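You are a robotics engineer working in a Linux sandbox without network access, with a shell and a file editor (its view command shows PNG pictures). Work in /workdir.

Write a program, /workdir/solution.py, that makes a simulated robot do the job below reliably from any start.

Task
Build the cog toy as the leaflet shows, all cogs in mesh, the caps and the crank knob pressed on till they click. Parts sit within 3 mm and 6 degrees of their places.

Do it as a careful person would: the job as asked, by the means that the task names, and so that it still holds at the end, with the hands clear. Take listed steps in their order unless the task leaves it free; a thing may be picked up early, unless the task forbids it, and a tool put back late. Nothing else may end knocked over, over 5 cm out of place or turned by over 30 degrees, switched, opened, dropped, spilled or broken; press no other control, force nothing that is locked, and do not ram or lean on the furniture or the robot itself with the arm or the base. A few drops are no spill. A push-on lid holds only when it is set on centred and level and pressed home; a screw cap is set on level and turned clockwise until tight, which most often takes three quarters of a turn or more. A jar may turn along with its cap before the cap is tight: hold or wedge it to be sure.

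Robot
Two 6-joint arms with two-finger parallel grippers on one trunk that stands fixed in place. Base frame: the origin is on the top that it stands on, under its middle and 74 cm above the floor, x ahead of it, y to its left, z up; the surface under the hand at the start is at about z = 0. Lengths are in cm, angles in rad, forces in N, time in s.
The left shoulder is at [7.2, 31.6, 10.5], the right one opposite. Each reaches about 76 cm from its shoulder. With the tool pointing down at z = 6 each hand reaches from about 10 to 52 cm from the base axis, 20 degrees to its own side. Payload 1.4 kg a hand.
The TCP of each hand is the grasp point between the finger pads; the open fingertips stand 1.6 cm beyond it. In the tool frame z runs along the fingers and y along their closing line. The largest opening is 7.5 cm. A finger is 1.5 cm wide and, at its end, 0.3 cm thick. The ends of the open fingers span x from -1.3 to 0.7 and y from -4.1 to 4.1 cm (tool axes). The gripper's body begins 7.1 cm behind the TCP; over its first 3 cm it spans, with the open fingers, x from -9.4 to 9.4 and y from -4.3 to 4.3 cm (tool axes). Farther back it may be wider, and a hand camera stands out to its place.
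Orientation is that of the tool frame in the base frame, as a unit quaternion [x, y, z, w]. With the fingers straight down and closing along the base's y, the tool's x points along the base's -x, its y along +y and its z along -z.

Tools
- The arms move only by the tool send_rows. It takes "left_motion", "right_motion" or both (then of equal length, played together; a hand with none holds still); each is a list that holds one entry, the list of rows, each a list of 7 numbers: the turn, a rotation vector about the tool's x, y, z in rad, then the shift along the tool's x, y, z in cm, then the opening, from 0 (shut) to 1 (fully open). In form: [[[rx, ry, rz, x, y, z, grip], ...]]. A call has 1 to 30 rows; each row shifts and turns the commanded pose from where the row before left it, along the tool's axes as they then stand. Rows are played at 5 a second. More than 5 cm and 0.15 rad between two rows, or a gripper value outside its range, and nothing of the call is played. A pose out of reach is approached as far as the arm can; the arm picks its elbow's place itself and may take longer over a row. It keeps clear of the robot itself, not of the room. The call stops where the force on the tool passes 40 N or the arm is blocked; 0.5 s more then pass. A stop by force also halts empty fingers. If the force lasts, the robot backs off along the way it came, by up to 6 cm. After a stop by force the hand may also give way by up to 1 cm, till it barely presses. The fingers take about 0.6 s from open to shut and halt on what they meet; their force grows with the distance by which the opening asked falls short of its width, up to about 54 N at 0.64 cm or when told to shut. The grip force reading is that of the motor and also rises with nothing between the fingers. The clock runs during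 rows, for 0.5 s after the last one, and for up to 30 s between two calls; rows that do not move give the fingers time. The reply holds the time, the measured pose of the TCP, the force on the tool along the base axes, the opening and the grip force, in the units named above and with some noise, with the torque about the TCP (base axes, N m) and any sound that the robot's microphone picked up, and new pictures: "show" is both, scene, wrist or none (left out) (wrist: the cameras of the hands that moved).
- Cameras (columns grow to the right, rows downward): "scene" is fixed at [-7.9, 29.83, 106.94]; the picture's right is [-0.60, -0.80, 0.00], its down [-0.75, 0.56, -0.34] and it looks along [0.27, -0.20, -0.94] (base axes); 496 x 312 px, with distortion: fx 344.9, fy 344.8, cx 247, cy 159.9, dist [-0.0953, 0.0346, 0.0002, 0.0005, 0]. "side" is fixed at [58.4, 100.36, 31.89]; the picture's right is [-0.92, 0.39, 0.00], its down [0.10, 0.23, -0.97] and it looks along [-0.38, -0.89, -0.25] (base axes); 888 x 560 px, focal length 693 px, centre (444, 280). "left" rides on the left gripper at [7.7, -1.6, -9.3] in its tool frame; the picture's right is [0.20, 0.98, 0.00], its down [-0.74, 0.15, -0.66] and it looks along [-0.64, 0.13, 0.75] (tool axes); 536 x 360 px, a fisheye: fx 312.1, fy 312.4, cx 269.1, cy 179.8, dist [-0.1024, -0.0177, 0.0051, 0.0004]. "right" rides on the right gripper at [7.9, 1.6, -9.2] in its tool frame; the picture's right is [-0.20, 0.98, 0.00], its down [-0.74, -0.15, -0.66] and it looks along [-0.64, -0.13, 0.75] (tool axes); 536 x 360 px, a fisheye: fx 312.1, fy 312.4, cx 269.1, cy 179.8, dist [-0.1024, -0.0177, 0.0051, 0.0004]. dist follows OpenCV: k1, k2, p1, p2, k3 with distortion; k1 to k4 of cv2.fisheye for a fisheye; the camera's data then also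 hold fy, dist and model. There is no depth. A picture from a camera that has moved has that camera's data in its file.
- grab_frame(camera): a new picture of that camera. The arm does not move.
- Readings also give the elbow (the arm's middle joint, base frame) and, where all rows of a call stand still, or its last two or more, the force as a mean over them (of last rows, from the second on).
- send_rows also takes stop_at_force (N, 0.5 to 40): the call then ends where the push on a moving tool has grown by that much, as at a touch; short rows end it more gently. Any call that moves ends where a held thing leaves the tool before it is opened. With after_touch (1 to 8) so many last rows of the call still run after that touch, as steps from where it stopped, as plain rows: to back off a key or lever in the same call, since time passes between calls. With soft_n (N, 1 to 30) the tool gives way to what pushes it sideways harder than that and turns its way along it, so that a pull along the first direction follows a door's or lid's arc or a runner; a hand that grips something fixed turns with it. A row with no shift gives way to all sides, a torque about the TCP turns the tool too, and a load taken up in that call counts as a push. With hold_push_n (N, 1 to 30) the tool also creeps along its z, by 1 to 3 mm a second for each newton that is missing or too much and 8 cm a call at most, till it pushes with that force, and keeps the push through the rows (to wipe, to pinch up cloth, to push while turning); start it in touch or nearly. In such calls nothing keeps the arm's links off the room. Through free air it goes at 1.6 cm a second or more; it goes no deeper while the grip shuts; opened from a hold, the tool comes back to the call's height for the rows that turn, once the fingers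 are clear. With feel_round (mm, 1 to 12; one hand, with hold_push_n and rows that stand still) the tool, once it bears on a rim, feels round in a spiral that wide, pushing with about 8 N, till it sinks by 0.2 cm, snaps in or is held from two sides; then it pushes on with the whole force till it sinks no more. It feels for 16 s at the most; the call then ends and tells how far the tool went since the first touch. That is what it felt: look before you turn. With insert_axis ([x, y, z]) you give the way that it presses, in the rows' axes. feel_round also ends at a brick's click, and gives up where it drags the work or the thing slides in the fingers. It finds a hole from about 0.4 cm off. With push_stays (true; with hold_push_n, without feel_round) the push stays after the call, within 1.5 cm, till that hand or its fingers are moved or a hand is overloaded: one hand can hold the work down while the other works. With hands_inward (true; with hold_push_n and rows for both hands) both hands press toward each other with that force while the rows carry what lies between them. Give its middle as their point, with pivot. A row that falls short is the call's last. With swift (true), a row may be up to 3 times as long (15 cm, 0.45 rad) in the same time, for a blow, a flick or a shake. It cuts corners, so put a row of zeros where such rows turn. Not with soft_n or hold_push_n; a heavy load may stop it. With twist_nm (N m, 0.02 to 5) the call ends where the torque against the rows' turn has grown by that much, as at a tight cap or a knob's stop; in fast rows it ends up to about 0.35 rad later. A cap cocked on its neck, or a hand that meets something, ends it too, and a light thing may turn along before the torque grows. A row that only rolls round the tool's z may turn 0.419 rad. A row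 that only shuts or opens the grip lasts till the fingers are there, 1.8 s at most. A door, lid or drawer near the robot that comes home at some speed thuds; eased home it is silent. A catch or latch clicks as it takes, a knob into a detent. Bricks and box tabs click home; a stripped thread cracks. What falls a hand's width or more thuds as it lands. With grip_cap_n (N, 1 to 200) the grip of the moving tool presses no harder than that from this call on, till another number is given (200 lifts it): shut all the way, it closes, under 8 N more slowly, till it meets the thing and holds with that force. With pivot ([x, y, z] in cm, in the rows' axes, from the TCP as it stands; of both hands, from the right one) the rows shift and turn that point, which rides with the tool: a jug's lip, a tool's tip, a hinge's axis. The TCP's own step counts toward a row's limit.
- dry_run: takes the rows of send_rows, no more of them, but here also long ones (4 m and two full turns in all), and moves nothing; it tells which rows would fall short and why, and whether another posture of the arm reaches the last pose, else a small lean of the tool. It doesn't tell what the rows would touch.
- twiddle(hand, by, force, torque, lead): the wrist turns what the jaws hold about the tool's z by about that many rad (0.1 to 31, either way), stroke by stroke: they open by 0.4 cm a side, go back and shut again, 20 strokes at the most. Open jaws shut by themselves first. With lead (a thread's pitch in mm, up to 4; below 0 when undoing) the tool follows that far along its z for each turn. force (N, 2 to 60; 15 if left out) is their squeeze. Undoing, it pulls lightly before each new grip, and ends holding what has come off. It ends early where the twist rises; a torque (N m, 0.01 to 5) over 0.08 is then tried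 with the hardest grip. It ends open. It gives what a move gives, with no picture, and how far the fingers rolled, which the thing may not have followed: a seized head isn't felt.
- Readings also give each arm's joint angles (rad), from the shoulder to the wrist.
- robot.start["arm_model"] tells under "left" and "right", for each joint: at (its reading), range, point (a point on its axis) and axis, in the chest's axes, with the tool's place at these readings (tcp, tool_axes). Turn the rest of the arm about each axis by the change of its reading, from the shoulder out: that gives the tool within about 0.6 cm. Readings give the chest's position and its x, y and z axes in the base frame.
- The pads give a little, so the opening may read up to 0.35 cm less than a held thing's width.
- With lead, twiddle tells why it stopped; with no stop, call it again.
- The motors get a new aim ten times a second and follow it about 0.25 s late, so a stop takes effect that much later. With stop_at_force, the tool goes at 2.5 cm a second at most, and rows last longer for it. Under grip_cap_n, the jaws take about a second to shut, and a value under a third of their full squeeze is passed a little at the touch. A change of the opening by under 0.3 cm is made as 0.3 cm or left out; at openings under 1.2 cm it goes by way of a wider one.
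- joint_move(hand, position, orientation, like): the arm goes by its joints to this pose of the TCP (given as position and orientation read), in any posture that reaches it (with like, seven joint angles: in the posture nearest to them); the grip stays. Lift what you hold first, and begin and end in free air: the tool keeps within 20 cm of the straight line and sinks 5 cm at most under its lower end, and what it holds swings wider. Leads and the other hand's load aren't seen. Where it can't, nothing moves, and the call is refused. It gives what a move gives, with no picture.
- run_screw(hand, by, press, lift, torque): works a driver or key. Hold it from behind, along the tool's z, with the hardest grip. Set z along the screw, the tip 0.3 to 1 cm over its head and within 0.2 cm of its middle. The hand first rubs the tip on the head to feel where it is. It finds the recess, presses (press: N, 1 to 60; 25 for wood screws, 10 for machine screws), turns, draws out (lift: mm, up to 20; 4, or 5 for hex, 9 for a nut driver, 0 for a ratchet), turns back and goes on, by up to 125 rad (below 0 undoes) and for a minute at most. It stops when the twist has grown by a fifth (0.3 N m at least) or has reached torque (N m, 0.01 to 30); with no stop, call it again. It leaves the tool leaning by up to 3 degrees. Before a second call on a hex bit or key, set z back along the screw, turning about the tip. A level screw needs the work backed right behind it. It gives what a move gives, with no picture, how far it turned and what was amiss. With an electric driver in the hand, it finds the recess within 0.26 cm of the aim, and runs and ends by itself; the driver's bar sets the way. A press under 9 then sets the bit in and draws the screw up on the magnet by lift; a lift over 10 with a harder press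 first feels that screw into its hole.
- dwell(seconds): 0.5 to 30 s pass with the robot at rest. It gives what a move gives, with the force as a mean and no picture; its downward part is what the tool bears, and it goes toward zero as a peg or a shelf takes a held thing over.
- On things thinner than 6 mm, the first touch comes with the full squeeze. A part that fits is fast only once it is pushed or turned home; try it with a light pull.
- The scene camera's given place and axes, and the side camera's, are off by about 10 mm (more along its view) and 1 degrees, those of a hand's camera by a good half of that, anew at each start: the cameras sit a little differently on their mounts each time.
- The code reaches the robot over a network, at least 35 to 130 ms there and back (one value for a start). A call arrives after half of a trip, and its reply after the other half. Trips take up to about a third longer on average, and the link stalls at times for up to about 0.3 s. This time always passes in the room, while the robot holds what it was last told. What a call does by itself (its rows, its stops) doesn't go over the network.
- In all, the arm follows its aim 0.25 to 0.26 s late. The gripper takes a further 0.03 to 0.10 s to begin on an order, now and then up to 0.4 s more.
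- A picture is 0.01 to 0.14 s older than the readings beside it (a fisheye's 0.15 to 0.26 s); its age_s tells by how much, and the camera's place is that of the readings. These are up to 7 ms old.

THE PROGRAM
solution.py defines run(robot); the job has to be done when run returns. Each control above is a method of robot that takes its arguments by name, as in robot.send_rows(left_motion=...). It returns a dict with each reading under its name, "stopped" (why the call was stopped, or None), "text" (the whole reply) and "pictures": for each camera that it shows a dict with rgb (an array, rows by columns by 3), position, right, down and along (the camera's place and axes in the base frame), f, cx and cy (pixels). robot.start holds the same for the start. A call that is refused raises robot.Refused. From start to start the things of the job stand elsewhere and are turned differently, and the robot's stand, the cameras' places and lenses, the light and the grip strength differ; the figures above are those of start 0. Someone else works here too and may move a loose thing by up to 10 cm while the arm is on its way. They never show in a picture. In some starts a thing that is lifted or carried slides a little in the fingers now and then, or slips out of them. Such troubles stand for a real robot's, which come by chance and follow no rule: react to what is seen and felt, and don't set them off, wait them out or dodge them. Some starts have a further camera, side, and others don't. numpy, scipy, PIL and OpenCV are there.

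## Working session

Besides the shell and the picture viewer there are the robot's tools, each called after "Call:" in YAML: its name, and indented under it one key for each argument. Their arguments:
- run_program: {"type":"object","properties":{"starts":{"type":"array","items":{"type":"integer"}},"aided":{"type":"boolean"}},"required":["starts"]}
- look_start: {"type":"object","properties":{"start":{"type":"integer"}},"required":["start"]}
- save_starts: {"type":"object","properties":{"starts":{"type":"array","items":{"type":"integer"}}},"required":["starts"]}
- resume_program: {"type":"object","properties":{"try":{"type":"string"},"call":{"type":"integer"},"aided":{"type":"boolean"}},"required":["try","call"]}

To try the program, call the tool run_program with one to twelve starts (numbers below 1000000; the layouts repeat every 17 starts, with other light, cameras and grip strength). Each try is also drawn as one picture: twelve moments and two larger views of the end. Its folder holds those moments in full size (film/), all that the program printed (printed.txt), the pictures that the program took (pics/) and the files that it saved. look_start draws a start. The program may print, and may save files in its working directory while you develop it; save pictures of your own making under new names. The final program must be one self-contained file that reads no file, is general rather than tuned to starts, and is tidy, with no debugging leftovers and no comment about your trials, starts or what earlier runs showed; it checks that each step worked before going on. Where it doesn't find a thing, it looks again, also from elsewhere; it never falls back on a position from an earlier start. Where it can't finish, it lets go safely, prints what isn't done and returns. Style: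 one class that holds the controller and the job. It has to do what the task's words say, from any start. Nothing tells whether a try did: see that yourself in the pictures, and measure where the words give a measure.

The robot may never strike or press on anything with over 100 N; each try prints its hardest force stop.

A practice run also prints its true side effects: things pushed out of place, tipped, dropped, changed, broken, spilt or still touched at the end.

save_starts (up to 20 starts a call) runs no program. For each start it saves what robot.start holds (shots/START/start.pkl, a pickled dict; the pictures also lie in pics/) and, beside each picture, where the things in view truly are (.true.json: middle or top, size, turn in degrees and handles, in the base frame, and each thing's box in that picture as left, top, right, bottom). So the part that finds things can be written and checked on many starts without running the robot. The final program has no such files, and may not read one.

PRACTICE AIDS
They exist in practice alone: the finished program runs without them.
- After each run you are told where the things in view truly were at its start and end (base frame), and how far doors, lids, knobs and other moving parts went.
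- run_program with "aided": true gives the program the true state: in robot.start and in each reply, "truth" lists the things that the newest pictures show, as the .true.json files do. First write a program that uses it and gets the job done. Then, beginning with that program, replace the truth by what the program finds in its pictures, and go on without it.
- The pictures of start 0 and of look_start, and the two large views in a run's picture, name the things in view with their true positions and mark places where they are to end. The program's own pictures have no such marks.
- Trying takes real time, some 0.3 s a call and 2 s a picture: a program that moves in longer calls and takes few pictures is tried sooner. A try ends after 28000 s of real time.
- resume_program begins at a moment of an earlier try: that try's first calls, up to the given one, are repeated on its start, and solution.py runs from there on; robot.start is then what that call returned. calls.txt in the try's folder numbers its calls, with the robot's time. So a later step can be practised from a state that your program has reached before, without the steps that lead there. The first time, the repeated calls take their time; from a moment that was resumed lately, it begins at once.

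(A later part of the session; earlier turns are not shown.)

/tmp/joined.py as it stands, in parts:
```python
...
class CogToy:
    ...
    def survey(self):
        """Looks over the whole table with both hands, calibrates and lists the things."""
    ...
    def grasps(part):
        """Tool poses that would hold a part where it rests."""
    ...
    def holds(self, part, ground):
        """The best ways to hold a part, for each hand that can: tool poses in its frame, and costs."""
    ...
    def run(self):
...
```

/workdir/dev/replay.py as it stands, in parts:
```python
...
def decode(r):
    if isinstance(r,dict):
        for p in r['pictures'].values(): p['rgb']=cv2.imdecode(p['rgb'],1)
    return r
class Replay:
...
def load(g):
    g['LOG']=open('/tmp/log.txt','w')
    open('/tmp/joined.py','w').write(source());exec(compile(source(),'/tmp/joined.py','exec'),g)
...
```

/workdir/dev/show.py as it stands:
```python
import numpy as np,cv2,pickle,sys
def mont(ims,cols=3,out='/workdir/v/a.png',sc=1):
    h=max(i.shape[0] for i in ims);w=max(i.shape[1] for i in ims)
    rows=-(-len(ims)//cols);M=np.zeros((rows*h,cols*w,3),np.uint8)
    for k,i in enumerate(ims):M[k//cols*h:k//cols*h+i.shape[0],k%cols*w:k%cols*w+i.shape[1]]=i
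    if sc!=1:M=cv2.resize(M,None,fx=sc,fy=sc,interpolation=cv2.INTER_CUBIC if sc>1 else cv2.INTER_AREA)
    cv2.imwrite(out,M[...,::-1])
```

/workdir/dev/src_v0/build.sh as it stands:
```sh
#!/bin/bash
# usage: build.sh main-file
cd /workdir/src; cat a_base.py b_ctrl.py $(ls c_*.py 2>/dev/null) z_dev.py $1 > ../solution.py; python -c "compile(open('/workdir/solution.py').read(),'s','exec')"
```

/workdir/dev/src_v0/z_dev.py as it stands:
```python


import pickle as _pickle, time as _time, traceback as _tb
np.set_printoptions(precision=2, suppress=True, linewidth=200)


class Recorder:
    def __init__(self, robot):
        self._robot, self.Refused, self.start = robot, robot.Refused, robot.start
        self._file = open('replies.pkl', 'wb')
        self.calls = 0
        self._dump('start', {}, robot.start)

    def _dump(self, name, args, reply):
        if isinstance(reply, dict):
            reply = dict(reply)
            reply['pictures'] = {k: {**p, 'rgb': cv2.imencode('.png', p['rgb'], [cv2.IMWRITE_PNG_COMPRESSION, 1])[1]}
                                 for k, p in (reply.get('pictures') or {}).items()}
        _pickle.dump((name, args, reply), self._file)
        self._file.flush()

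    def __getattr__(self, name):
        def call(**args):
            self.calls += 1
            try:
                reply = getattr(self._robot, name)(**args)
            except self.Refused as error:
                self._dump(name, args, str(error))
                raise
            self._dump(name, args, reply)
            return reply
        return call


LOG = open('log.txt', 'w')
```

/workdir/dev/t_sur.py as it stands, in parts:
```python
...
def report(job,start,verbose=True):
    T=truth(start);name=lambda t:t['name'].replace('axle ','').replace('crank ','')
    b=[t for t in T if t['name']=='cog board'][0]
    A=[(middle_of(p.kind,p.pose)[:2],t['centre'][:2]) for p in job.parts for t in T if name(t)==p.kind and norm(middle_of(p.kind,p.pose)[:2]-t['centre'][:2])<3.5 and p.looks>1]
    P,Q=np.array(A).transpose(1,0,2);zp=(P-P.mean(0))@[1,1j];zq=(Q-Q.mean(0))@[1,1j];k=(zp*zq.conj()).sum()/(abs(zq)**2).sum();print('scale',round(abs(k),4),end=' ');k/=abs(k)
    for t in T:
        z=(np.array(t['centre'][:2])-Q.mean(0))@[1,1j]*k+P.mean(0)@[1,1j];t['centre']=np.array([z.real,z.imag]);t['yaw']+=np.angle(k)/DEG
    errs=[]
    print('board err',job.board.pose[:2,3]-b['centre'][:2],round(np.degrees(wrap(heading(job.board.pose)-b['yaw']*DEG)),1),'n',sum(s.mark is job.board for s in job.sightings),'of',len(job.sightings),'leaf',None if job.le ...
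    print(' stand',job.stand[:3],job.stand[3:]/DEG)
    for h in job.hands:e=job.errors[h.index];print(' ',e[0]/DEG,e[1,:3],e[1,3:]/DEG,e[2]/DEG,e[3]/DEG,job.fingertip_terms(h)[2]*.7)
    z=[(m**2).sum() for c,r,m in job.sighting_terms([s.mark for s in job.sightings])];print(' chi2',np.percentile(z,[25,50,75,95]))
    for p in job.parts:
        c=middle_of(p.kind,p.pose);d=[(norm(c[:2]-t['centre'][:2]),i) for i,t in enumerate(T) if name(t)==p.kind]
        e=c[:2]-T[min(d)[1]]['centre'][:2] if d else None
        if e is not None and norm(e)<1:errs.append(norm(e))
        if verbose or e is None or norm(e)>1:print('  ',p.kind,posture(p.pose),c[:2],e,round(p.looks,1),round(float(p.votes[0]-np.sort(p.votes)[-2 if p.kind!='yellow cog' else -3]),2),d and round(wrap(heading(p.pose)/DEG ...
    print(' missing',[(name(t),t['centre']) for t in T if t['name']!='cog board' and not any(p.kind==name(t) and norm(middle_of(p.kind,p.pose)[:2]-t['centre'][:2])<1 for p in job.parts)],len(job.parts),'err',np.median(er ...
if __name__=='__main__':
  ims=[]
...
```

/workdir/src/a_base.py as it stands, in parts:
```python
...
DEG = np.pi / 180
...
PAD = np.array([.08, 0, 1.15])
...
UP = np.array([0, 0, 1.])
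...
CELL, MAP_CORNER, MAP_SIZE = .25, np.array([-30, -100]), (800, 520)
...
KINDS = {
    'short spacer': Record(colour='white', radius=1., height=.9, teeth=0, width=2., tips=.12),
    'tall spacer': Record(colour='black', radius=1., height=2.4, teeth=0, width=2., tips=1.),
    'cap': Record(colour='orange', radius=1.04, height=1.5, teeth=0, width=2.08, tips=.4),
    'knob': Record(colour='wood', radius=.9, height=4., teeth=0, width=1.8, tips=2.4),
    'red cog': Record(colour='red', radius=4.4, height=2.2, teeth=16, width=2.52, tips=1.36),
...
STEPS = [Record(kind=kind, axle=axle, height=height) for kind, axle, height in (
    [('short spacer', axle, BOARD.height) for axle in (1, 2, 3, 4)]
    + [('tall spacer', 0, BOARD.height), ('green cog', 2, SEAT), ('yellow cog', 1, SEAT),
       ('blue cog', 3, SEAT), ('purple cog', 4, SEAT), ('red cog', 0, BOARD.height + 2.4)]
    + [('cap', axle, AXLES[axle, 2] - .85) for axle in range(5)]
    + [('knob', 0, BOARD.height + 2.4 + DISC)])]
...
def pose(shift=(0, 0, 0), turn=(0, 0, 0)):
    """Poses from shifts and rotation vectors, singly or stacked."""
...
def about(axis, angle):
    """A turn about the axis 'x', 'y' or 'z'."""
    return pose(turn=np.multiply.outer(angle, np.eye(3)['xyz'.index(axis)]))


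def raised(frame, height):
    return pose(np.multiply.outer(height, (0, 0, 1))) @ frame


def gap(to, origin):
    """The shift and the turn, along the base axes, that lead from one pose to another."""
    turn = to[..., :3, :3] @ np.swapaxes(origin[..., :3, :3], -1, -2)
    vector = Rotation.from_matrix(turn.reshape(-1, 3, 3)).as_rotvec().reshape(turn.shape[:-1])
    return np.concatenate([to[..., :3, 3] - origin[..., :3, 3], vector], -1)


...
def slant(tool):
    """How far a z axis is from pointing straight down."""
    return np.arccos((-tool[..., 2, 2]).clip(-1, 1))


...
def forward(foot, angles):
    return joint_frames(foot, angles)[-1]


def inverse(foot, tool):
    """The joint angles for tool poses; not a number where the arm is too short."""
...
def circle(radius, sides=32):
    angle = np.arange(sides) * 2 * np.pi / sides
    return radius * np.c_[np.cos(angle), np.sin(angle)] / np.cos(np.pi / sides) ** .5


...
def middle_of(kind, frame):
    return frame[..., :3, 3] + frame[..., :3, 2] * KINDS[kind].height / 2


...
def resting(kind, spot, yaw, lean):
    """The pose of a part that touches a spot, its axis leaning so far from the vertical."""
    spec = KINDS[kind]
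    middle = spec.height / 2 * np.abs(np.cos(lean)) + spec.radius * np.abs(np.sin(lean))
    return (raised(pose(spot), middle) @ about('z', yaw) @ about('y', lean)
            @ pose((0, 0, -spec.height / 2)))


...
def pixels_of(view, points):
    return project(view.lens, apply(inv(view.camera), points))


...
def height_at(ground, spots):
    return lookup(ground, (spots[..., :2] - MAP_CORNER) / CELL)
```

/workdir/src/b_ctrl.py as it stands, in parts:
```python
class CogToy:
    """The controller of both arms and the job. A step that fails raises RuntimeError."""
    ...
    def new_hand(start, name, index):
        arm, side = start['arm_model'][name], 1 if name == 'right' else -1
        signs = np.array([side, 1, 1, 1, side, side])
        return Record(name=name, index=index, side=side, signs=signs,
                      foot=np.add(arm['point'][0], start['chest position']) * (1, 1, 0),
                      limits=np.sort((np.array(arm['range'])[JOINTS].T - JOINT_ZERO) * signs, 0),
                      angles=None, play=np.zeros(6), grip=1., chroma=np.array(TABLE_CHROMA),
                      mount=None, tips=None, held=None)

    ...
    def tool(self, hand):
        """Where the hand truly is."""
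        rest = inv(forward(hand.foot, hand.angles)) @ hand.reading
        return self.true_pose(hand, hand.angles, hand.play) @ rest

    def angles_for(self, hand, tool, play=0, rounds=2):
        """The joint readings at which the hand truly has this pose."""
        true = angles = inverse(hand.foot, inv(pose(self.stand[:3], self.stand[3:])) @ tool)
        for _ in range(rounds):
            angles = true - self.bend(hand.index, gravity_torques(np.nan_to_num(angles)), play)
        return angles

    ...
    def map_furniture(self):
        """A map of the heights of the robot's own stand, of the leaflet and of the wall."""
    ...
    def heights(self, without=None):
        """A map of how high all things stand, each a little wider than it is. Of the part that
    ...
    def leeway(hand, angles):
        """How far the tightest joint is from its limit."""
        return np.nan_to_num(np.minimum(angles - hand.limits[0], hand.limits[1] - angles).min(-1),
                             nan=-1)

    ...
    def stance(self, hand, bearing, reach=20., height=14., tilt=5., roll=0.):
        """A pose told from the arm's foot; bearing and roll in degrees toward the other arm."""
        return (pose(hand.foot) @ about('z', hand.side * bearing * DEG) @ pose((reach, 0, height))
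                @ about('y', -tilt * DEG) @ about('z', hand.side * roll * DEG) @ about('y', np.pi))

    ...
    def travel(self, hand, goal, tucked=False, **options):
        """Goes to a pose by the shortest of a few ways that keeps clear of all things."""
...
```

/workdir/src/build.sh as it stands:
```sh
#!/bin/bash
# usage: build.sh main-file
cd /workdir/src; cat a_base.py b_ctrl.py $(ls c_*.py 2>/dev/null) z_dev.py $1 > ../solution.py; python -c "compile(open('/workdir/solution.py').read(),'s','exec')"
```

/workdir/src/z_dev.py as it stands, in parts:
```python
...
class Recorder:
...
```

```bash
cd /workdir/dev; cat > t_plan.py <<'EOF'
from replay import *
import time
load(globals())
def things(start):
    T={}
    for s in (start,start+17):
        for f in glob.glob(f'/workdir/shots/{s}/pics/*.true.json'):
            for t in json.load(open(f))['things']: T[t['name'],round(t['centre'][0]),round(t['centre'][1])]=t
        if s==start and len(T)>=18:break
    return list(T.values())
class Fake(CogToy):
    rows=0;moves=0
    def play_rows(s,hand,readings=(),still=0,**o):
        readings=np.reshape(readings,(-1,4,4));s.rows+=len(readings)+still+2.5;s.robot.calls+=1
        if len(readings):
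            q=inverse(hand.foot,readings);assert np.isfinite(q).all() and s.leeway(hand,q).min()>-.01,('limit',q)
            hand.reading=readings[-1];hand.angles=q[-1]
        hand.opening=hand.grip*7.5 or s.width
        if hand.held: hand.held.pose=s.tool(hand)@hand.held.in_hand
        s.reply={hand.name+'_force':0}
    def look(s,hand):return Record(hand=hand)
    def measure_loose(s,v,part):s.width=KINDS[part.kind].width;s.moves+=1;return True
    def measure_held(s,v,p):pass
    def register(s,*a):pass
    def locate_board(s,v):return s.board.pose
    def sits(s,v,p):return True
    def feel(s,*a):s.clicks+=1
def make(start,rng):
    st=pickle.load(open(f'/workdir/shots/{start}/start.pkl','rb'))
    job=Fake(Record(start=st,calls=0,checkpoint=lambda j:0,Refused=Refused))
    T=things(start)
    for t in T:
        n=t['name'].replace('axle ','').replace('crank ','');c=np.array(t['centre'])*(1,1,0)
        if n=='cog board':job.board=Record(pose=pose(c,t['yaw']*DEG*UP))
        elif n=='leaflet':
            F=pose(c,(t['yaw']+90)*DEG*UP)@pose((-8.7,0,0));job.leaflet=F;job.furniture=job.map_furniture()
        elif n in KINDS:
            if any(p.kind==n and norm(middle_of(n,p.pose)[:2]-c[:2])<2 for p in job.parts):continue
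            job.parts.append(Record(kind=n,pose=resting(n,c,t['yaw']*DEG,np.pi/2*(n=='knob')),odd=False,looks=5,mark=None,seat=None,in_hand=None,tried=[],votes=0))
    need=[s.kind for s in STEPS]
    for p in job.parts:need.remove(p.kind)
    for n in need:
        room=cv2.distanceTransform(np.uint8(job.heights()<.3),cv2.DIST_L2,5)*CELL
        while True:
            c=np.array([rng.uniform(5,55),rng.uniform(-60,60),0])
            if height_at(room,c)>KINDS[n].radius+3 and min(norm(c-h.foot) for h in job.hands)<55:break
        job.parts.append(Record(kind=n,pose=resting(n,c,rng.uniform(0,6.3),np.pi/2*(n=='knob')),odd=False,looks=5,mark=None,seat=None,in_hand=None,tried=[],votes=0))
    for h in job.hands:
        h.angles=job.angles_for(h,job.stance(h,-45,19));h.reading=forward(h.foot,h.angles)
    return job,need
if __name__=='__main__':
  for start in map(int,sys.argv[1:]):
    LOG=open(f'/tmp/plan{start}.txt','w');job,need=make(start,np.random.default_rng(start));t=time.time()
    job.run();print(start,'invented',need,'leaflet',job.leaflet is not None,'picks',job.moves,'robot s',round(job.rows/5),'cpu',round(time.time()-t),flush=True)
EOF
export OMP_NUM_THREADS=1 OPENBLAS_NUM_THREADS=1; python t_plan.py 0 1 2 3 4 5 6 7 8 > /tmp/a.txt 2>&1 & python t_plan.py 9 10 11 12 13 14 15 16 > /tmp/b.txt 2>&1; wait; cat /tmp/a.txt /tmp/b.txt
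```

```text
trouble: no hand can take the short spacer
trouble: no hand can take the short spacer
trouble: no hand can take the short spacer
trouble: no hand can take the short spacer
Stopped because no hand can take the short spacer. Not put on: short spacer at axle 5, tall spacer at axle 1, green cog at axle 3, yellow cog at axle 2, blue cog at axle 4, purple cog at axle 5, red cog at axle 1, cap at axle 1, cap at axle 2, cap at axle 3, cap at axle 4, cap at axle 5, knob at axle 1.
0 invented ['knob'] leaflet False picks 4 robot s 83 cpu 2
trouble: there is no clear way
trouble: there is no clear way
trouble: there is no clear way
trouble: there is no clear way
Stopped because there is no clear way. Not put on: yellow cog at axle 2, blue cog at axle 4, purple cog at axle 5, red cog at axle 1, cap at axle 1, cap at axle 2, cap at axle 3, cap at axle 4, cap at axle 5, knob at axle 1.
1 invented ['knob'] leaflet False picks 7 robot s 144 cpu 2
trouble: no hand can take the short spacer
trouble: no hand can take the short spacer
trouble: no hand can take the short spacer
trouble: no hand can take the short spacer
Stopped because no hand can take the short spacer. Not put on: short spacer at axle 4, short spacer at axle 5, tall spacer at axle 1, green cog at axle 3, yellow cog at axle 2, blue cog at axle 4, purple cog at axle 5, red cog at axle 1, cap at axle 1, cap at axle 2, cap at axle 3, cap at axle 4, cap at axle 5, knob at axle 1.
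2 invented ['knob'] leaflet False picks 2 robot s 44 cpu 1
The cog toy is built.
3 invented ['knob'] leaflet False picks 18 robot s 374 cpu 6
The cog toy is built.
4 invented ['knob'] leaflet False picks 20 robot s 426 cpu 8
The cog toy is built.
5 invented ['knob'] leaflet False picks 22 robot s 468 cpu 9
trouble: there is no clear way
trouble: there is no clear way
trouble: there is no clear way
trouble: there is no clear way
Stopped because there is no clear way. Not put on: short spacer at axle 5, tall spacer at axle 1, green cog at axle 3, yellow cog at axle 2, blue cog at axle 4, purple cog at axle 5, red cog at axle 1, cap at axle 1, cap at axle 2, cap at axle 3, cap at axle 4, cap at axle 5, knob at axle 1.
6 invented ['knob'] leaflet False picks 4 robot s 87 cpu 2
The cog toy is built.
7 invented ['knob'] leaflet False picks 18 robot s 394 cpu 6
trouble: no hand can take the cap
trouble: no hand can take the cap
trouble: no hand can take the cap
trouble: no hand can take the cap
Stopped because no hand can take the cap. Not put on: cap at axle 5, knob at axle 1.
8 invented ['knob'] leaflet False picks 15 robot s 346 cpu 5
The cog toy is built.
9 invented ['knob'] leaflet False picks 17 robot s 380 cpu 5
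The cog toy is built.
10 invented ['knob'] leaflet False picks 18 robot s 394 cpu 5
The cog toy is built.
11 invented ['knob'] leaflet False picks 19 robot s 415 cpu 6
The cog toy is built.
12 invented ['knob'] leaflet False picks 19 robot s 396 cpu 6
The cog toy is built.
13 invented ['knob'] leaflet False picks 17 robot s 387 cpu 5
trouble: there is no clear way
trouble: there is no clear way
The cog toy is built.
14 invented [] leaflet False picks 19 robot s 381 cpu 6
The cog toy is built.
15 invented [] leaflet False picks 20 robot s 424 cpu 8
The cog toy is built.
16 invented ['knob'] leaflet False picks 18 robot s 387 cpu 6
```

```bash
cd /workdir/dev; for s in 1 6 14; do grep -B4 -m1 TROUBLE /tmp/plan$s.txt | cut -c1-150; done; cat > t_p2.py <<'EOF'
from t_plan import *
import t_plan
for start,kind in ((0,'short spacer'),(2,'short spacer'),(8,'cap')):
    job,_=make(start,np.random.default_rng(start))
    for p in job.parts:
        if p.kind==kind:
            g=job.heights(without=p);H=job.holds(p,g)
            print(start,p.pose[:2,3],[round(norm(p.pose[:3,3]-h.foot),1) for h in job.hands],[(h.name,len(c),c.min().round(1)) for h,_,c in H])
            if not H:
                for h in job.hands:
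                    T=job.grasps(p);q=job.angles_for(h,T);l=job.leeway(h,q);l2=job.leeway(h,job.angles_for(h,raised(T,3.5)));ok=(l>-.1)
                    if ok.any():
                        r=job.room(h,q[ok],g,3.6);o=np.argsort(-np.minimum(l,l2)[ok])[:5];print(h.name,np.c_[l[ok]/DEG,l2[ok]/DEG,r,slant(T[ok])/DEG,q[ok]/DEG][o])
print(job.hands[0].limits/DEG)
EOF
python t_p2.py
```

```text
83   gripped 4.78
84   glide [0.  0.  3.5] miss [-0.  0. -0.] [ 0.  0. -0.] F 0
84 == yellow cog 1 held (array([11.3, -3.6,  3.5]), 'upright', np.float64(1.1)) left board tilts 0 0
84 travel left [24.9  -9.38 11.3 ] way 5 rows 18 -45.34 1.2
84 TROUBLE there is no clear way
37   glide [ 0.   0.  -0.7] miss [-0.  0. -0.] [ 0.  0. -0.] F 0
39   glide [0.  0.  3.4] miss [-0.  0. -0.] [ 0.  0. -0.] F 0
39 == short spacer 4 free (array([7.6, 7.2, 0. ]), 'upright', np.float64(2.0)) right board tilts 12 12
39 travel right [7.89 7.06 5.31] way 5 rows 24 -37.33 1.2
39 TROUBLE there is no clear way
86   glide [ 0.    0.   -2.12] miss [-0. -0. -0.] [-0.  0. -0.] F 0
88   glide [0.   0.   4.82] miss [-0. -0. -0.] [-0.  0. -0.] F 0
88 == yellow cog 1 free (array([  0.6, -14.5,   0. ]), 'upright', np.float64(0.1)) right board tilts 0 0
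88 travel right [  0.52 -14.49   6.6 ] way 5 rows 25 -42.04 1.2
88 TROUBLE there is no clear way
0 [49.7 50.8] [np.float64(48.4), np.float64(91.9)] [('left', 66, np.float64(0.2))]
0 [16.8 18. ] [np.float64(16.1), np.float64(49.2)] [('left', 71, np.float64(0.0)), ('right', 47, np.float64(0.3))]
0 [4.2 8.7] [np.float64(21.4), np.float64(38.7)] []
left [[ 39.45  37.2  -57.57  10.   -94.78  -7.98 135.55  41.81  -0.14  -0.77]
 [ 39.45  36.91 -56.87  10.   -95.64  -8.   135.55  42.1    2.3   13.16]
 [ 39.45  36.84 -57.57  10.   -93.92  -8.   135.55  42.17  -2.56 -14.71]
 [ 39.45  36.01 -56.87  10.   -96.46  -8.04 135.55  43.     4.6   27.18]
 [ 39.45  35.87 -57.57  10.   -93.12  -8.05 135.55  43.14  -4.84 -28.75]]
right [[ 58.62  58.05 -56.52  30.    95.79  12.89 116.38  22.03  12.28  21.8 ]
 [ 58.92  57.58 -57.95  30.    89.31  13.08 116.08  22.51 -13.17 -23.53]
 [ 57.03  60.56 -57.22  30.    91.42  11.88 117.97  19.44  -4.84  -8.31]
 [ 56.93  60.72 -56.52  30.    93.66  11.81 118.07  19.28   3.87   6.64]
 [ 56.    59.92 -58.14  37.    85.02  12.27 119.    20.06 -26.04 -39.57]]
0 [ 31.1 -30.2] [np.float64(65.2), np.float64(25.1)] [('right', 104, np.float64(0.0))]
2 [38.9 36.5] [np.float64(33.5), np.float64(74.2)] [('left', 107, np.float64(0.0))]
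2 [11.9 23.5] [np.float64(8.8), np.float64(53.8)] []
left [[ 24.62  20.47  -7.28   0.   -47.2  -28.74 150.38  58.03   0.01  -1.2 ]
 [ 20.38  20.77  -8.54  10.   -45.65 -43.45 154.62  58.76  -2.51 -14.44]
 [ 20.38  20.9   -8.54  10.   -49.51 -43.44 154.62  58.63   1.98  11.32]
 [ 20.38  21.12  -8.54  10.   -47.57 -43.42 154.62  58.41  -0.27  -1.55]
 [ 24.51  20.35  -7.28   0.   -52.25 -28.97 150.49  58.16  -0.04   8.75]]
right [[ 80.28  73.42  -8.58  44.    82.61  32.96  94.09   7.72  -4.5   -4.61]
 [ 79.6   72.74 -10.03  44.    85.67  33.22  93.56   8.4    8.19   8.45]
 [ 71.13  69.41  -7.05  44.    79.66  34.52  90.98  11.76 -16.87 -18.02]
 [ 67.7   67.31 -10.75  44.    88.51  35.34  89.34  13.88  20.3   22.16]
 [ 59.98  59.98  -6.28  44.    77.16  38.08  83.9   20.92 -28.02 -32.78]]
2 [ 14.3 -29.1] [np.float64(59.7), np.float64(8.4)] []
left [[ 70.15  64.54 -12.12  44.   -81.27  45.66  72.15  16.75   3.33   3.4 ]
 [ 69.06  63.32 -13.78  44.   -83.98  46.2   71.06  17.96  -9.1   -9.41]
 [ 66.5   60.45 -11.46  44.   -78.65  47.45  68.5   20.76  15.53  16.48]
 [ 62.98  56.53 -14.75  44.   -86.47  49.17  64.98  24.57 -20.92 -22.94]
 [ 57.17  50.15 -11.46  44.   -76.37  52.02  59.17  30.68  26.69  30.78]]
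right [[ 19.97  20.14  -8.54  10.     5.77 -44.95 155.03  59.54   0.31   1.74]
 [ 19.98  19.93  -8.54  10.     7.79 -44.96 155.02  59.74  -1.93 -11.04]
 [ 19.98  19.78  -8.54  10.     3.75 -44.98 155.02  59.9    2.53  14.54]
 [ 24.    19.77  -7.28   0.     5.33 -30.08 151.    58.76  -0.01   1.33]
 [ 23.9   19.66  -7.28   0.    10.56 -30.3  151.1   58.89   0.04  -8.44]]
2 [ 35.9 -31.2] [np.float64(68.1), np.float64(29.9)] [('right', 102, np.float64(0.0))]
8 [8.2 0.5] [np.float64(29.6), np.float64(30.6)] []
left [[ 47.64  47.63 -59.6   20.   -86.75   0.67 127.36  31.84  -5.39 -14.84]
 [ 47.66  47.58 -59.6   20.   -84.73   0.68 127.34  31.89   5.56  15.34]
 [ 47.27  48.39 -59.6   20.   -85.74   0.37 127.73  31.06   0.09   0.25]
 [ 48.76  45.34 -59.6   20.   -87.68   1.55 126.24  34.19 -10.47 -30.11]
 [ 48.81  45.24 -59.45  20.   -83.8    1.59 126.19  34.29  10.62  30.62]]
right [[ 49.56  48.27 -59.6   20.    86.35   2.55 125.44  31.31   2.54   6.91]
 [ 49.59  48.2  -59.6   20.    85.36   2.58 125.41  31.37  -2.98  -8.13]
 [ 50.31  46.75 -59.6   20.    87.3    3.12 124.69  32.86   7.86  22.03]
 [ 50.4   46.56 -59.6   20.    84.42   3.19 124.6   33.06  -8.27 -23.26]
 [ 47.9   45.37 -58.63  30.    94.12   1.93 127.1   34.11  26.09  56.44]]
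8 [47.6 19. ] [np.float64(43.0), np.float64(64.3)] [('left', 93, np.float64(0.1)), ('right', 2, np.float64(2.2))]
8 [17.5  7.1] [np.float64(25.6), np.float64(38.8)] [('left', 86, np.float64(0.0)), ('right', 73, np.float64(0.0))]
8 [ 42.1 -38.1] [np.float64(77.1), np.float64(37.0)] [('right', 95, np.float64(0.0))]
8 [ 43.2 -18.9] [np.float64(61.4), np.float64(38.8)] [('left', 1, np.float64(2.4)), ('right', 83, np.float64(0.0))]
[[-173.  -88.    2.  -88.  -88. -118.]
 [ 148.  118.  175.   88.   88.  118.]]
```

```bash
cd /workdir/dev; cat > t_pole.py <<'EOF'
from t_sur import *
job=CogToy(Replay('007_start24'));views=job.survey();ims=[]
def grid(v,pts,col):
    im=v.im
    for q in pixels_of(v,np.array(pts,float)):
        if abs(q).max()<2000:cv2.circle(im,tuple(np.int32(q*8)),8,col,-1,cv2.LINE_AA,3)
for i in (7,8,18,19,5,16):
    v=views[i];v.im=np.uint8(255*(v.rgb/255)**.55).copy()
    grid(v,[(x,y,0) for x in range(-10,11,2) for y in range(-10,11,2)],(255,255,0))
    grid(v,[(0,0,z) for z in range(0,30,2)],(255,0,0))
    ims.append(v.im)
mont(ims,3)
EOF
python t_pole.py; grep -l side /workdir/shots/*/pics/*side.json | head -20; ls /workdir/runs/008_start9/film
```

```text
00_0s.png
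01_26s.png
02_46s.png
03_73s.png
04_89s.png
05_113s.png
06_137s.png
07_170s.png
08_199s.png
09_248s.png
10_291s.png
11_359s.png
```

View /workdir/v/a.png

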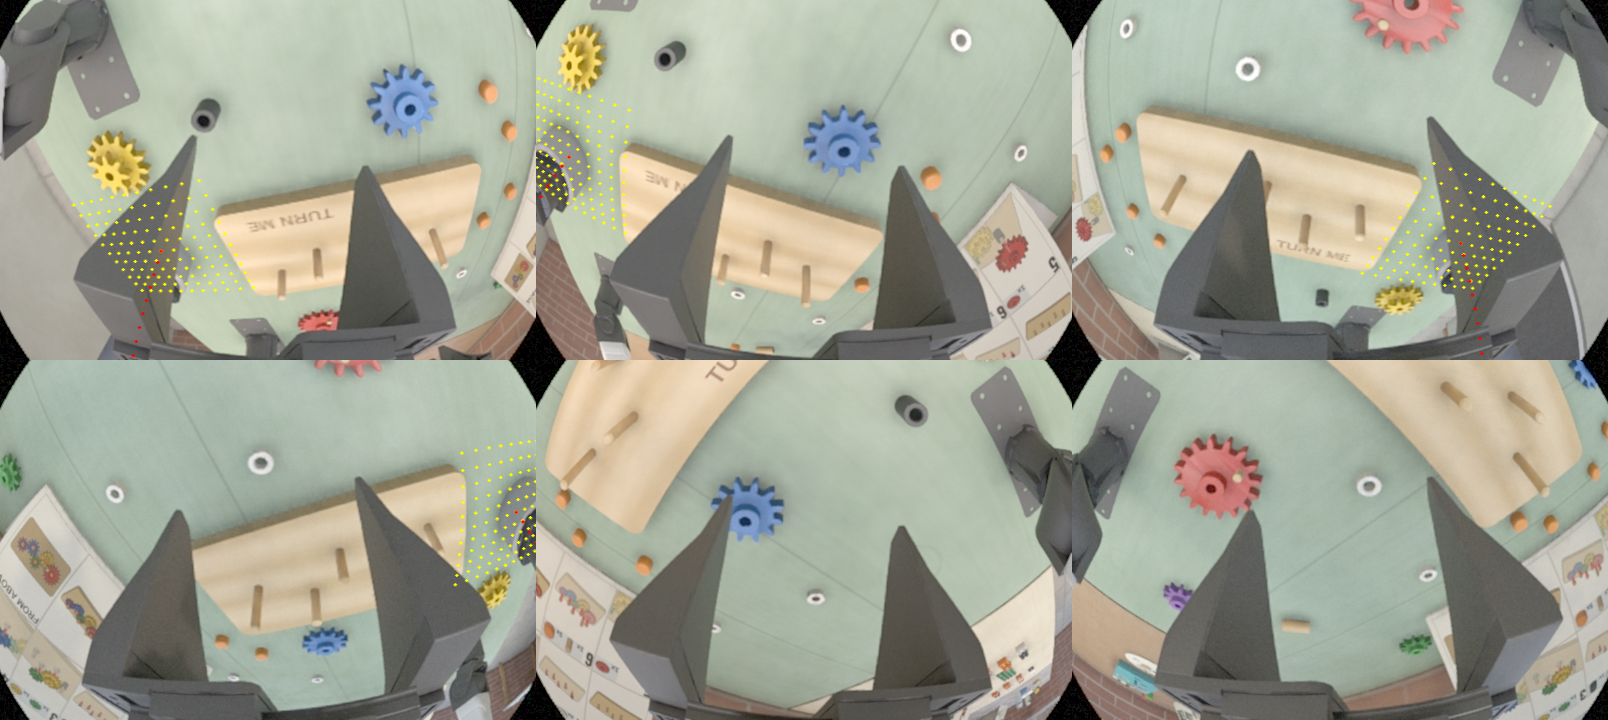

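```bash
cd /workdir/dev; ls /workdir/shots/*/pics/*side.png | cut -d/ -f4 | tr '\n' ' '; cat > t_pole2.py <<'EOF'
from replay import *
from show import *
ims=[]
for f in sorted(glob.glob('/workdir/shots/*/start.pkl')):
    st=pickle.load(open(f,'rb'));p=st['pictures'].get('side')
    if not p: continue
    R=np.array([p['right'],p['down'],p['along']]);pos=np.array(p['position'])
    def px(P):
        c=(np.array(P,float)-pos)@R.T;return c[...,:2]/c[...,2:]*p['f']+(p['cx'],p['cy'])
    u=px((0,0,16));print(f,pos,u)
    if not(60<u[0]<830):continue
    sc=2.2;M=np.float32([[sc,0,200-u[0]*sc],[0,sc,280-u[1]*sc]])
    im=cv2.warpAffine(np.uint8(255*(p['rgb']/255)**.6),M,(400,520),flags=cv2.INTER_CUBIC)
    for P,col in (([(0,0,z) for z in range(0,45,5)],(255,0,0)),([(x,0,z) for x in(-10,-5,5) for z in range(0,45,5)],(255,255,0))):
        for q in px(P):cv2.circle(im,tuple(np.int32((q@M[:,:2].T+M[:,2])*8)),14,col,-1,cv2.LINE_AA,3)
    cv2.putText(im,f.split('/')[3]+str(pos.round()),(5,15),0,.5,(255,255,255))
    ims.append(im)
mont(ims[:8],4)
EOF
python t_pole2.py
```

```text
0 1 10 11 12 13 14 15 16 17 18 19 2 20 21 22 23 24 25 26 27 28 29 3 30 31 32 33 4 5 6 7 8 9 /workdir/shots/0/start.pkl [ 58.4  100.36  31.89] [532.12 196.3 ]
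/workdir/shots/1/start.pkl [   3.87 -107.28   41.36] [206.31 223.26]
/workdir/shots/10/start.pkl [-49.81 -86.01  47.8 ] [194.69 215.99]
/workdir/shots/11/start.pkl [-11.75 -96.39  53.25] [194.19 203.37]
/workdir/shots/12/start.pkl [-24.15  96.15  32.05] [766.61 222.92]
/workdir/shots/13/start.pkl [-37.6  -73.06  43.77] [208.64 306.22]
/workdir/shots/14/start.pkl [-35.05 -96.37  53.63] [254.3 202.1]
/workdir/shots/15/start.pkl [ -16.07 -129.52   48.13] [246.28 233.5 ]
/workdir/shots/16/start.pkl [10.28 99.31 32.69] [685.4  196.95]
/workdir/shots/17/start.pkl [64.09 97.44 33.26] [513.15 191.75]
/workdir/shots/18/start.pkl [   2.85 -108.5    34.06] [203.24 230.9 ]
/workdir/shots/19/start.pkl [26.63 98.85 32.25] [592.73 208.97]
/workdir/shots/2/start.pkl [ 40.05 -92.98  36.29] [226.37 189.26]
/workdir/shots/20/start.pkl [-14.21 101.43  48.69] [639.8  165.51]
/workdir/shots/21/start.pkl [  -5.69 -103.92   37.17] [178.02 204.83]
/workdir/shots/22/start.pkl [ -55.89 -113.45   39.95] [196.71 258.79]
/workdir/shots/23/start.pkl [-54.07  13.61  38.84] [386.79 324.53]
/workdir/shots/24/start.pkl [ 5.04 81.68 40.78] [561.23 253.44]
/workdir/shots/25/start.pkl [10.6  81.62 38.26] [657.08 217.91]
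/workdir/shots/26/start.pkl [-19.9   70.75  48.67] [718.94 286.41]
/workdir/shots/27/start.pkl [  45.07 -113.65   37.4 ] [449.29 173.71]
/workdir/shots/28/start.pkl [ -11.47 -134.08   60.73] [232.67 199.47]
/workdir/shots/29/start.pkl [-15.5  100.28  35.01] [717.78 198.01]
/workdir/shots/3/start.pkl [-19.29  98.76  50.13] [675.97 172.71]
/workdir/shots/30/start.pkl [-38.81  76.5   39.25] [663.14 291.2 ]
/workdir/shots/31/start.pkl [ -21.   -109.32   33.96] [268.6  205.87]
/workdir/shots/32/start.pkl [ -43.12 -118.1    42.26] [285.31 248.97]
/workdir/shots/33/start.pkl [10.5  93.84 53.  ] [652.58 158.87]
/workdir/shots/4/start.pkl [ -6.66 -99.97  50.13] [198.16 217.74]
/workdir/shots/5/start.pkl [-15.32 -91.84  56.75] [174.09 223.46]
/workdir/shots/6/start.pkl [-56.28  -2.25  47.1 ] [309.35 380.58]
/workdir/shots/7/start.pkl [ -4.82 -98.28  38.72] [255.47 222.69]
/workdir/shots/8/start.pkl [ -3.17 -87.3   54.58] [194.51 228.97]
/workdir/shots/9/start.pkl [-38.91 104.47  37.72] [650.64 281.63]
```

View /workdir/v/a.png

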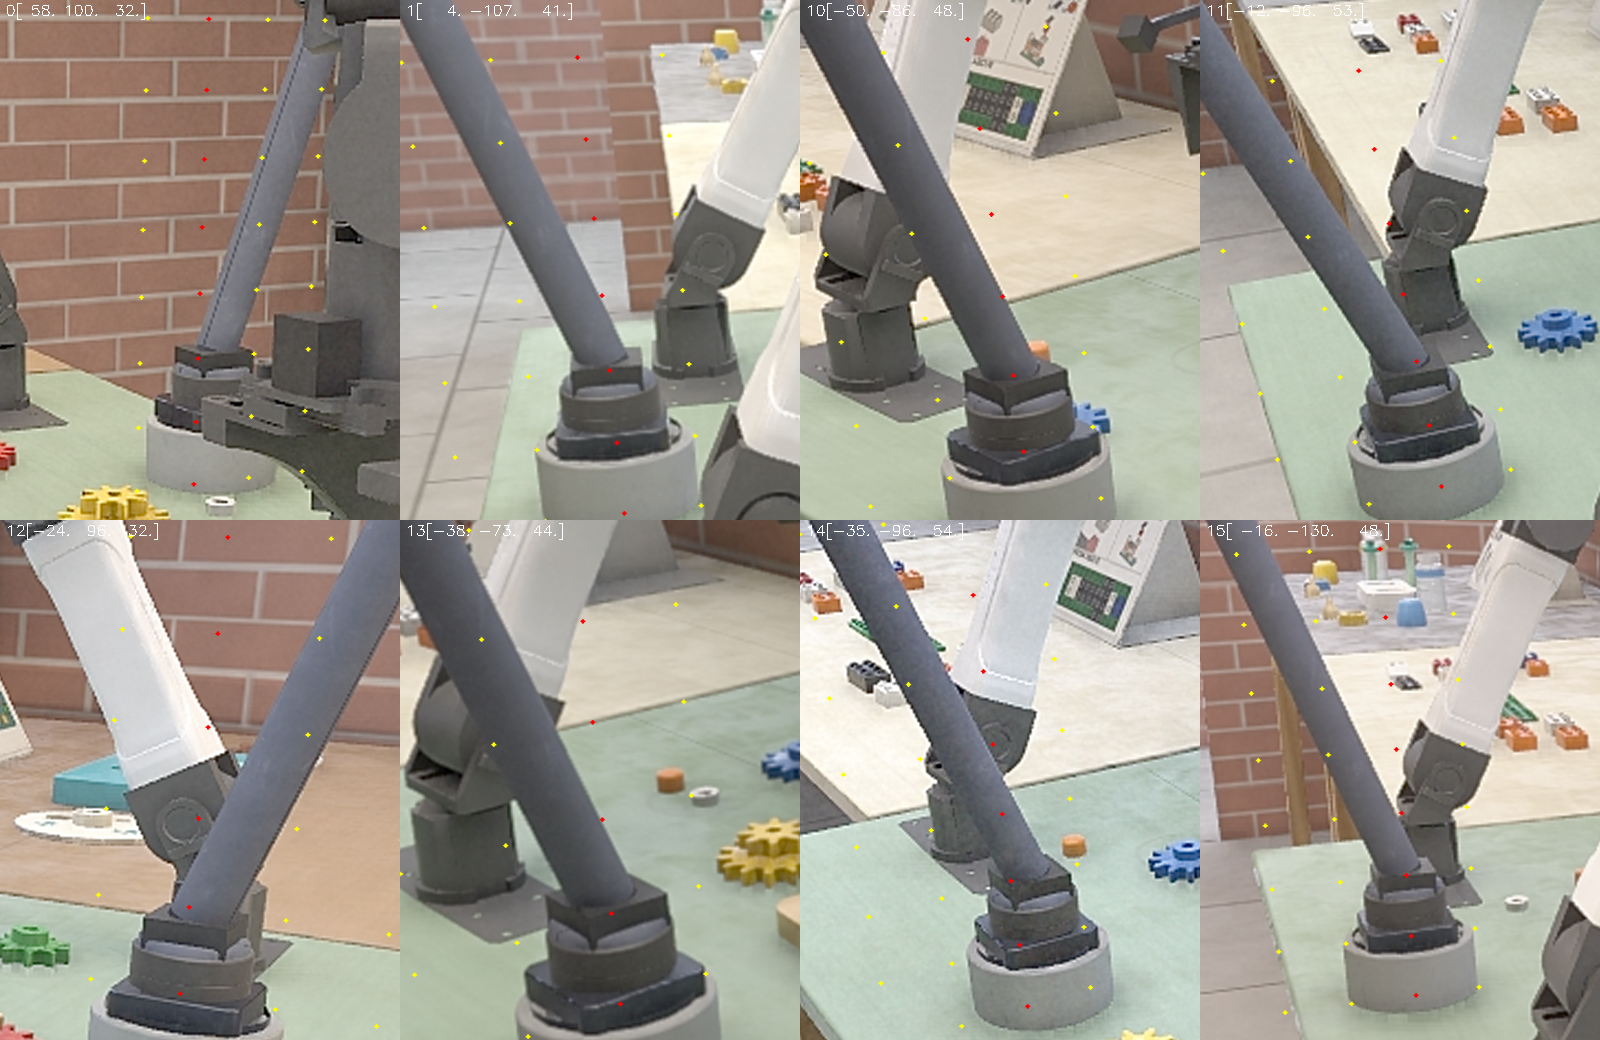

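```bash
cd /workdir/src; cat > m_dry.py <<'EOF'


def run(robot):
    job = CogToy(Recorder(robot))
    for hand in job.hands:
        job.travel(hand, job.stance(hand, -90, 19), True)
    out = []
    def dry(hand, tool):
        q = inverse(hand.foot, tool)
        if job.leeway(hand, q) < 0 or job.leeway(hand, inverse(hand.foot, raised(tool, 3.5))) < 0:
            return '.'
        folded = job.angles_for(hand, job.stance(hand, 0))
        poses = np.array([hand.reading, forward(hand.foot, np.r_[0, folded[1:]]), forward(hand.foot, np.r_[q[0], folded[1:5], q[5]]), raised(tool, 6), raised(tool, 3), tool])
        steps = np.roll(gap(inv(poses[:-1]) @ poses[1:], np.eye(4)), 3, 1)
        r = robot.dry_run(**{hand.name + '_motion': [[[*map(float, s), .45] for s in steps]]})
        out.append((hand.name, tool, r['text']))
        if len(out) < 3: print(r)
        return 'x' if 'short' in r['text'] and 'no row' not in r['text'].lower() else 'O'
    for spot in ((14.3, -29.1, .55), (8.2, .5, .8)):
        for hand in job.hands:
            for side in (0, -12, 12) if hand.name == 'right' and spot[0] > 9 else (0,):
                for tilt in (-25, 0, 20, 37):
                    print(spot, hand.name, side, tilt, ''.join(dry(hand, pose(spot) @ about('z', yaw * DEG) @ about('x', side * DEG) @ about('y', np.pi - tilt * DEG) @ pose(-PAD)) for yaw in range(-180, 180, 20)))
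    _pickle.dump(out, open('dry.pkl', 'wb'))
EOF
./build.sh m_dry.py
```

```text
(no output)
```

Call:
run_program:
  starts: [2]

```text
start 2: the program ran to its end; ended at 20 s after 232 calls; force stops 0; side effects: none; picture: runs/011_start2/film.png
truly, at the start (base frame, cm): cog board middle [22.9, -0.6, 3.7], turned -103.0 degrees; red cog middle [46.7, -36.4, 1.1], turned -103.0 degrees; tall spacer middle [8.8, 14.0, 1.2], turned -39.0 degrees; yellow cog middle [40.3, 9.1, 1.4], turned -106.0 degrees; short spacer middle [38.9, 36.5, 0.5], turned -115.0 degrees; green cog middle [39.4, -24.8, 1.1], turned 0.0 degrees; short spacer middle [11.9, 23.5, 0.5], turned 74.0 degrees; blue cog middle [18.1, 41.3, 1.1], turned 75.0 degrees; short spacer middle [14.3, -29.1, 0.5], turned 34.0 degrees; purple cog middle [47.1, -6.9, 1.1], turned -62.0 degrees; short spacer middle [35.9, -31.2, 0.5], turned 150.0 degrees; axle cap middle [37.7, 30.8, 0.8], turned 150.0 degrees; axle cap middle [18.8, 23.6, 0.8], turned 91.0 degrees; axle cap middle [37.6, 22.6, 0.8], turned 176.0 degrees; axle cap middle [35.1, -38.7, 0.8], turned 165.0 degrees; axle cap middle [19.2, -20.4, 0.8], turned -146.0 degrees
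truly, at the end (base frame, cm): cog board middle [22.9, -0.6, 3.7], turned -103.0 degrees; red cog middle [46.7, -36.4, 1.1], turned -103.0 degrees; tall spacer middle [8.8, 14.0, 1.2], turned -39.0 degrees; yellow cog middle [40.3, 9.1, 1.4], turned -106.0 degrees; short spacer middle [38.9, 36.5, 0.5], turned -115.0 degrees; green cog middle [39.4, -24.8, 1.1], turned 0.0 degrees; short spacer middle [11.9, 23.5, 0.5], turned 74.0 degrees; blue cog middle [18.1, 41.3, 1.1], turned 75.0 degrees; short spacer middle [14.3, -29.1, 0.5], turned 34.0 degrees; purple cog middle [47.1, -6.9, 1.1], turned -62.0 degrees; short spacer middle [35.9, -31.2, 0.5], turned 150.0 degrees; axle cap middle [37.7, 30.8, 0.8], turned 150.0 degrees; axle cap middle [18.8, 23.6, 0.8], turned 91.0 degrees; axle cap middle [37.6, 22.6, 0.8], turned 176.0 degrees; axle cap middle [35.1, -38.7, 0.8], turned 165.0 degrees; axle cap middle [19.2, -20.4, 0.8], turned -146.0 degrees
(14.3, -29.1, 0.55) left 0 -25 ..................
(14.3, -29.1, 0.55) left 0 0 ..................
(14.3, -29.1, 0.55) left 0 20 ..................
{'stopped': None, 'text': 'left hand would fall short: row 3, 4, 5 (row 3: the arm would meet the other arm; short by 6.3 cm and 0.087 rad; no clear posture reaches the last pose from here; it does with the tool turned by [-0.314, 0.349, -0.227] rad about the base axes)', 'left hand would fall short': 'row 3, 4, 5 (row 3: the arm would meet the other arm; short by 6.3 cm and 0.087 rad; no clear posture reaches the last pose from here; it does with the tool turned by [-0.314, 0.349, -0.227] rad about the base axes)', 'pictures': {}}
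{'stopped': None, 'text': 'left hand would fall short: row 3, 4, 5 (row 3: the arm would meet the other arm; short by 8.2 cm and 0.122 rad; no clear posture reaches the last pose from here)', 'left hand would fall short': 'row 3, 4, 5 (row 3: the arm would meet the other arm; short by 8.2 cm and 0.122 rad; no clear posture reaches the last pose from here)', 'pictures': {}}
(14.3, -29.1, 0.55) left 0 37 ....xxx...........
(14.3, -29.1, 0.55) right 0 -25 ..xxxxxxOxxxxxxxxx
(14.3, -29.1, 0.55) right 0 0 ..xxxxxxxxxxxxxxx.
(14.3, -29.1, 0.55) right 0 20 .....xxxxxxxxxx...
(14.3, -29.1, 0.55) right 0 37 .......xxxxxx.....
(14.3, -29.1, 0.55) right -12 -25 .xxxxxxxOOxxxxxxx.
(14.3, -29.1, 0.55) right -12 0 ..xxxxxxOxxxxxxx..
(14.3, -29.1, 0.55) right -12 20 ....xxxxxxxxxx....
(14.3, -29.1, 0.55) right -12 37 ......xxxxx.......
(14.3, -29.1, 0.55) right 12 -25 ...xxxxxxxxxxxxxxx
(14.3, -29.1, 0.55) right 12 0 ...xxxxxxxxxxxxxxx
(14.3, -29.1, 0.55) right 12 20 .....xxxxxxxxxxx..
(14.3, -29.1, 0.55) right 12 37 .........xxxxx....
(8.2, 0.5, 0.8) left 0 -25 xxxx..xOOOOO....xx
(8.2, 0.5, 0.8) left 0 0 xxxxxxxOxxO......x
(8.2, 0.5, 0.8) left 0 20 xxxxxxxxxxx.......
(8.2, 0.5, 0.8) left 0 37 xOOxxxxxxx........
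(8.2, 0.5, 0.8) right 0 -25 xxx....OOOOO...xxx
(8.2, 0.5, 0.8) right 0 0 xx......OxxOxxxxxx
(8.2, 0.5, 0.8) right 0 20 x.......xxxxxxxxxx
(8.2, 0.5, 0.8) right 0 37 x........xxxxxxxxO
```

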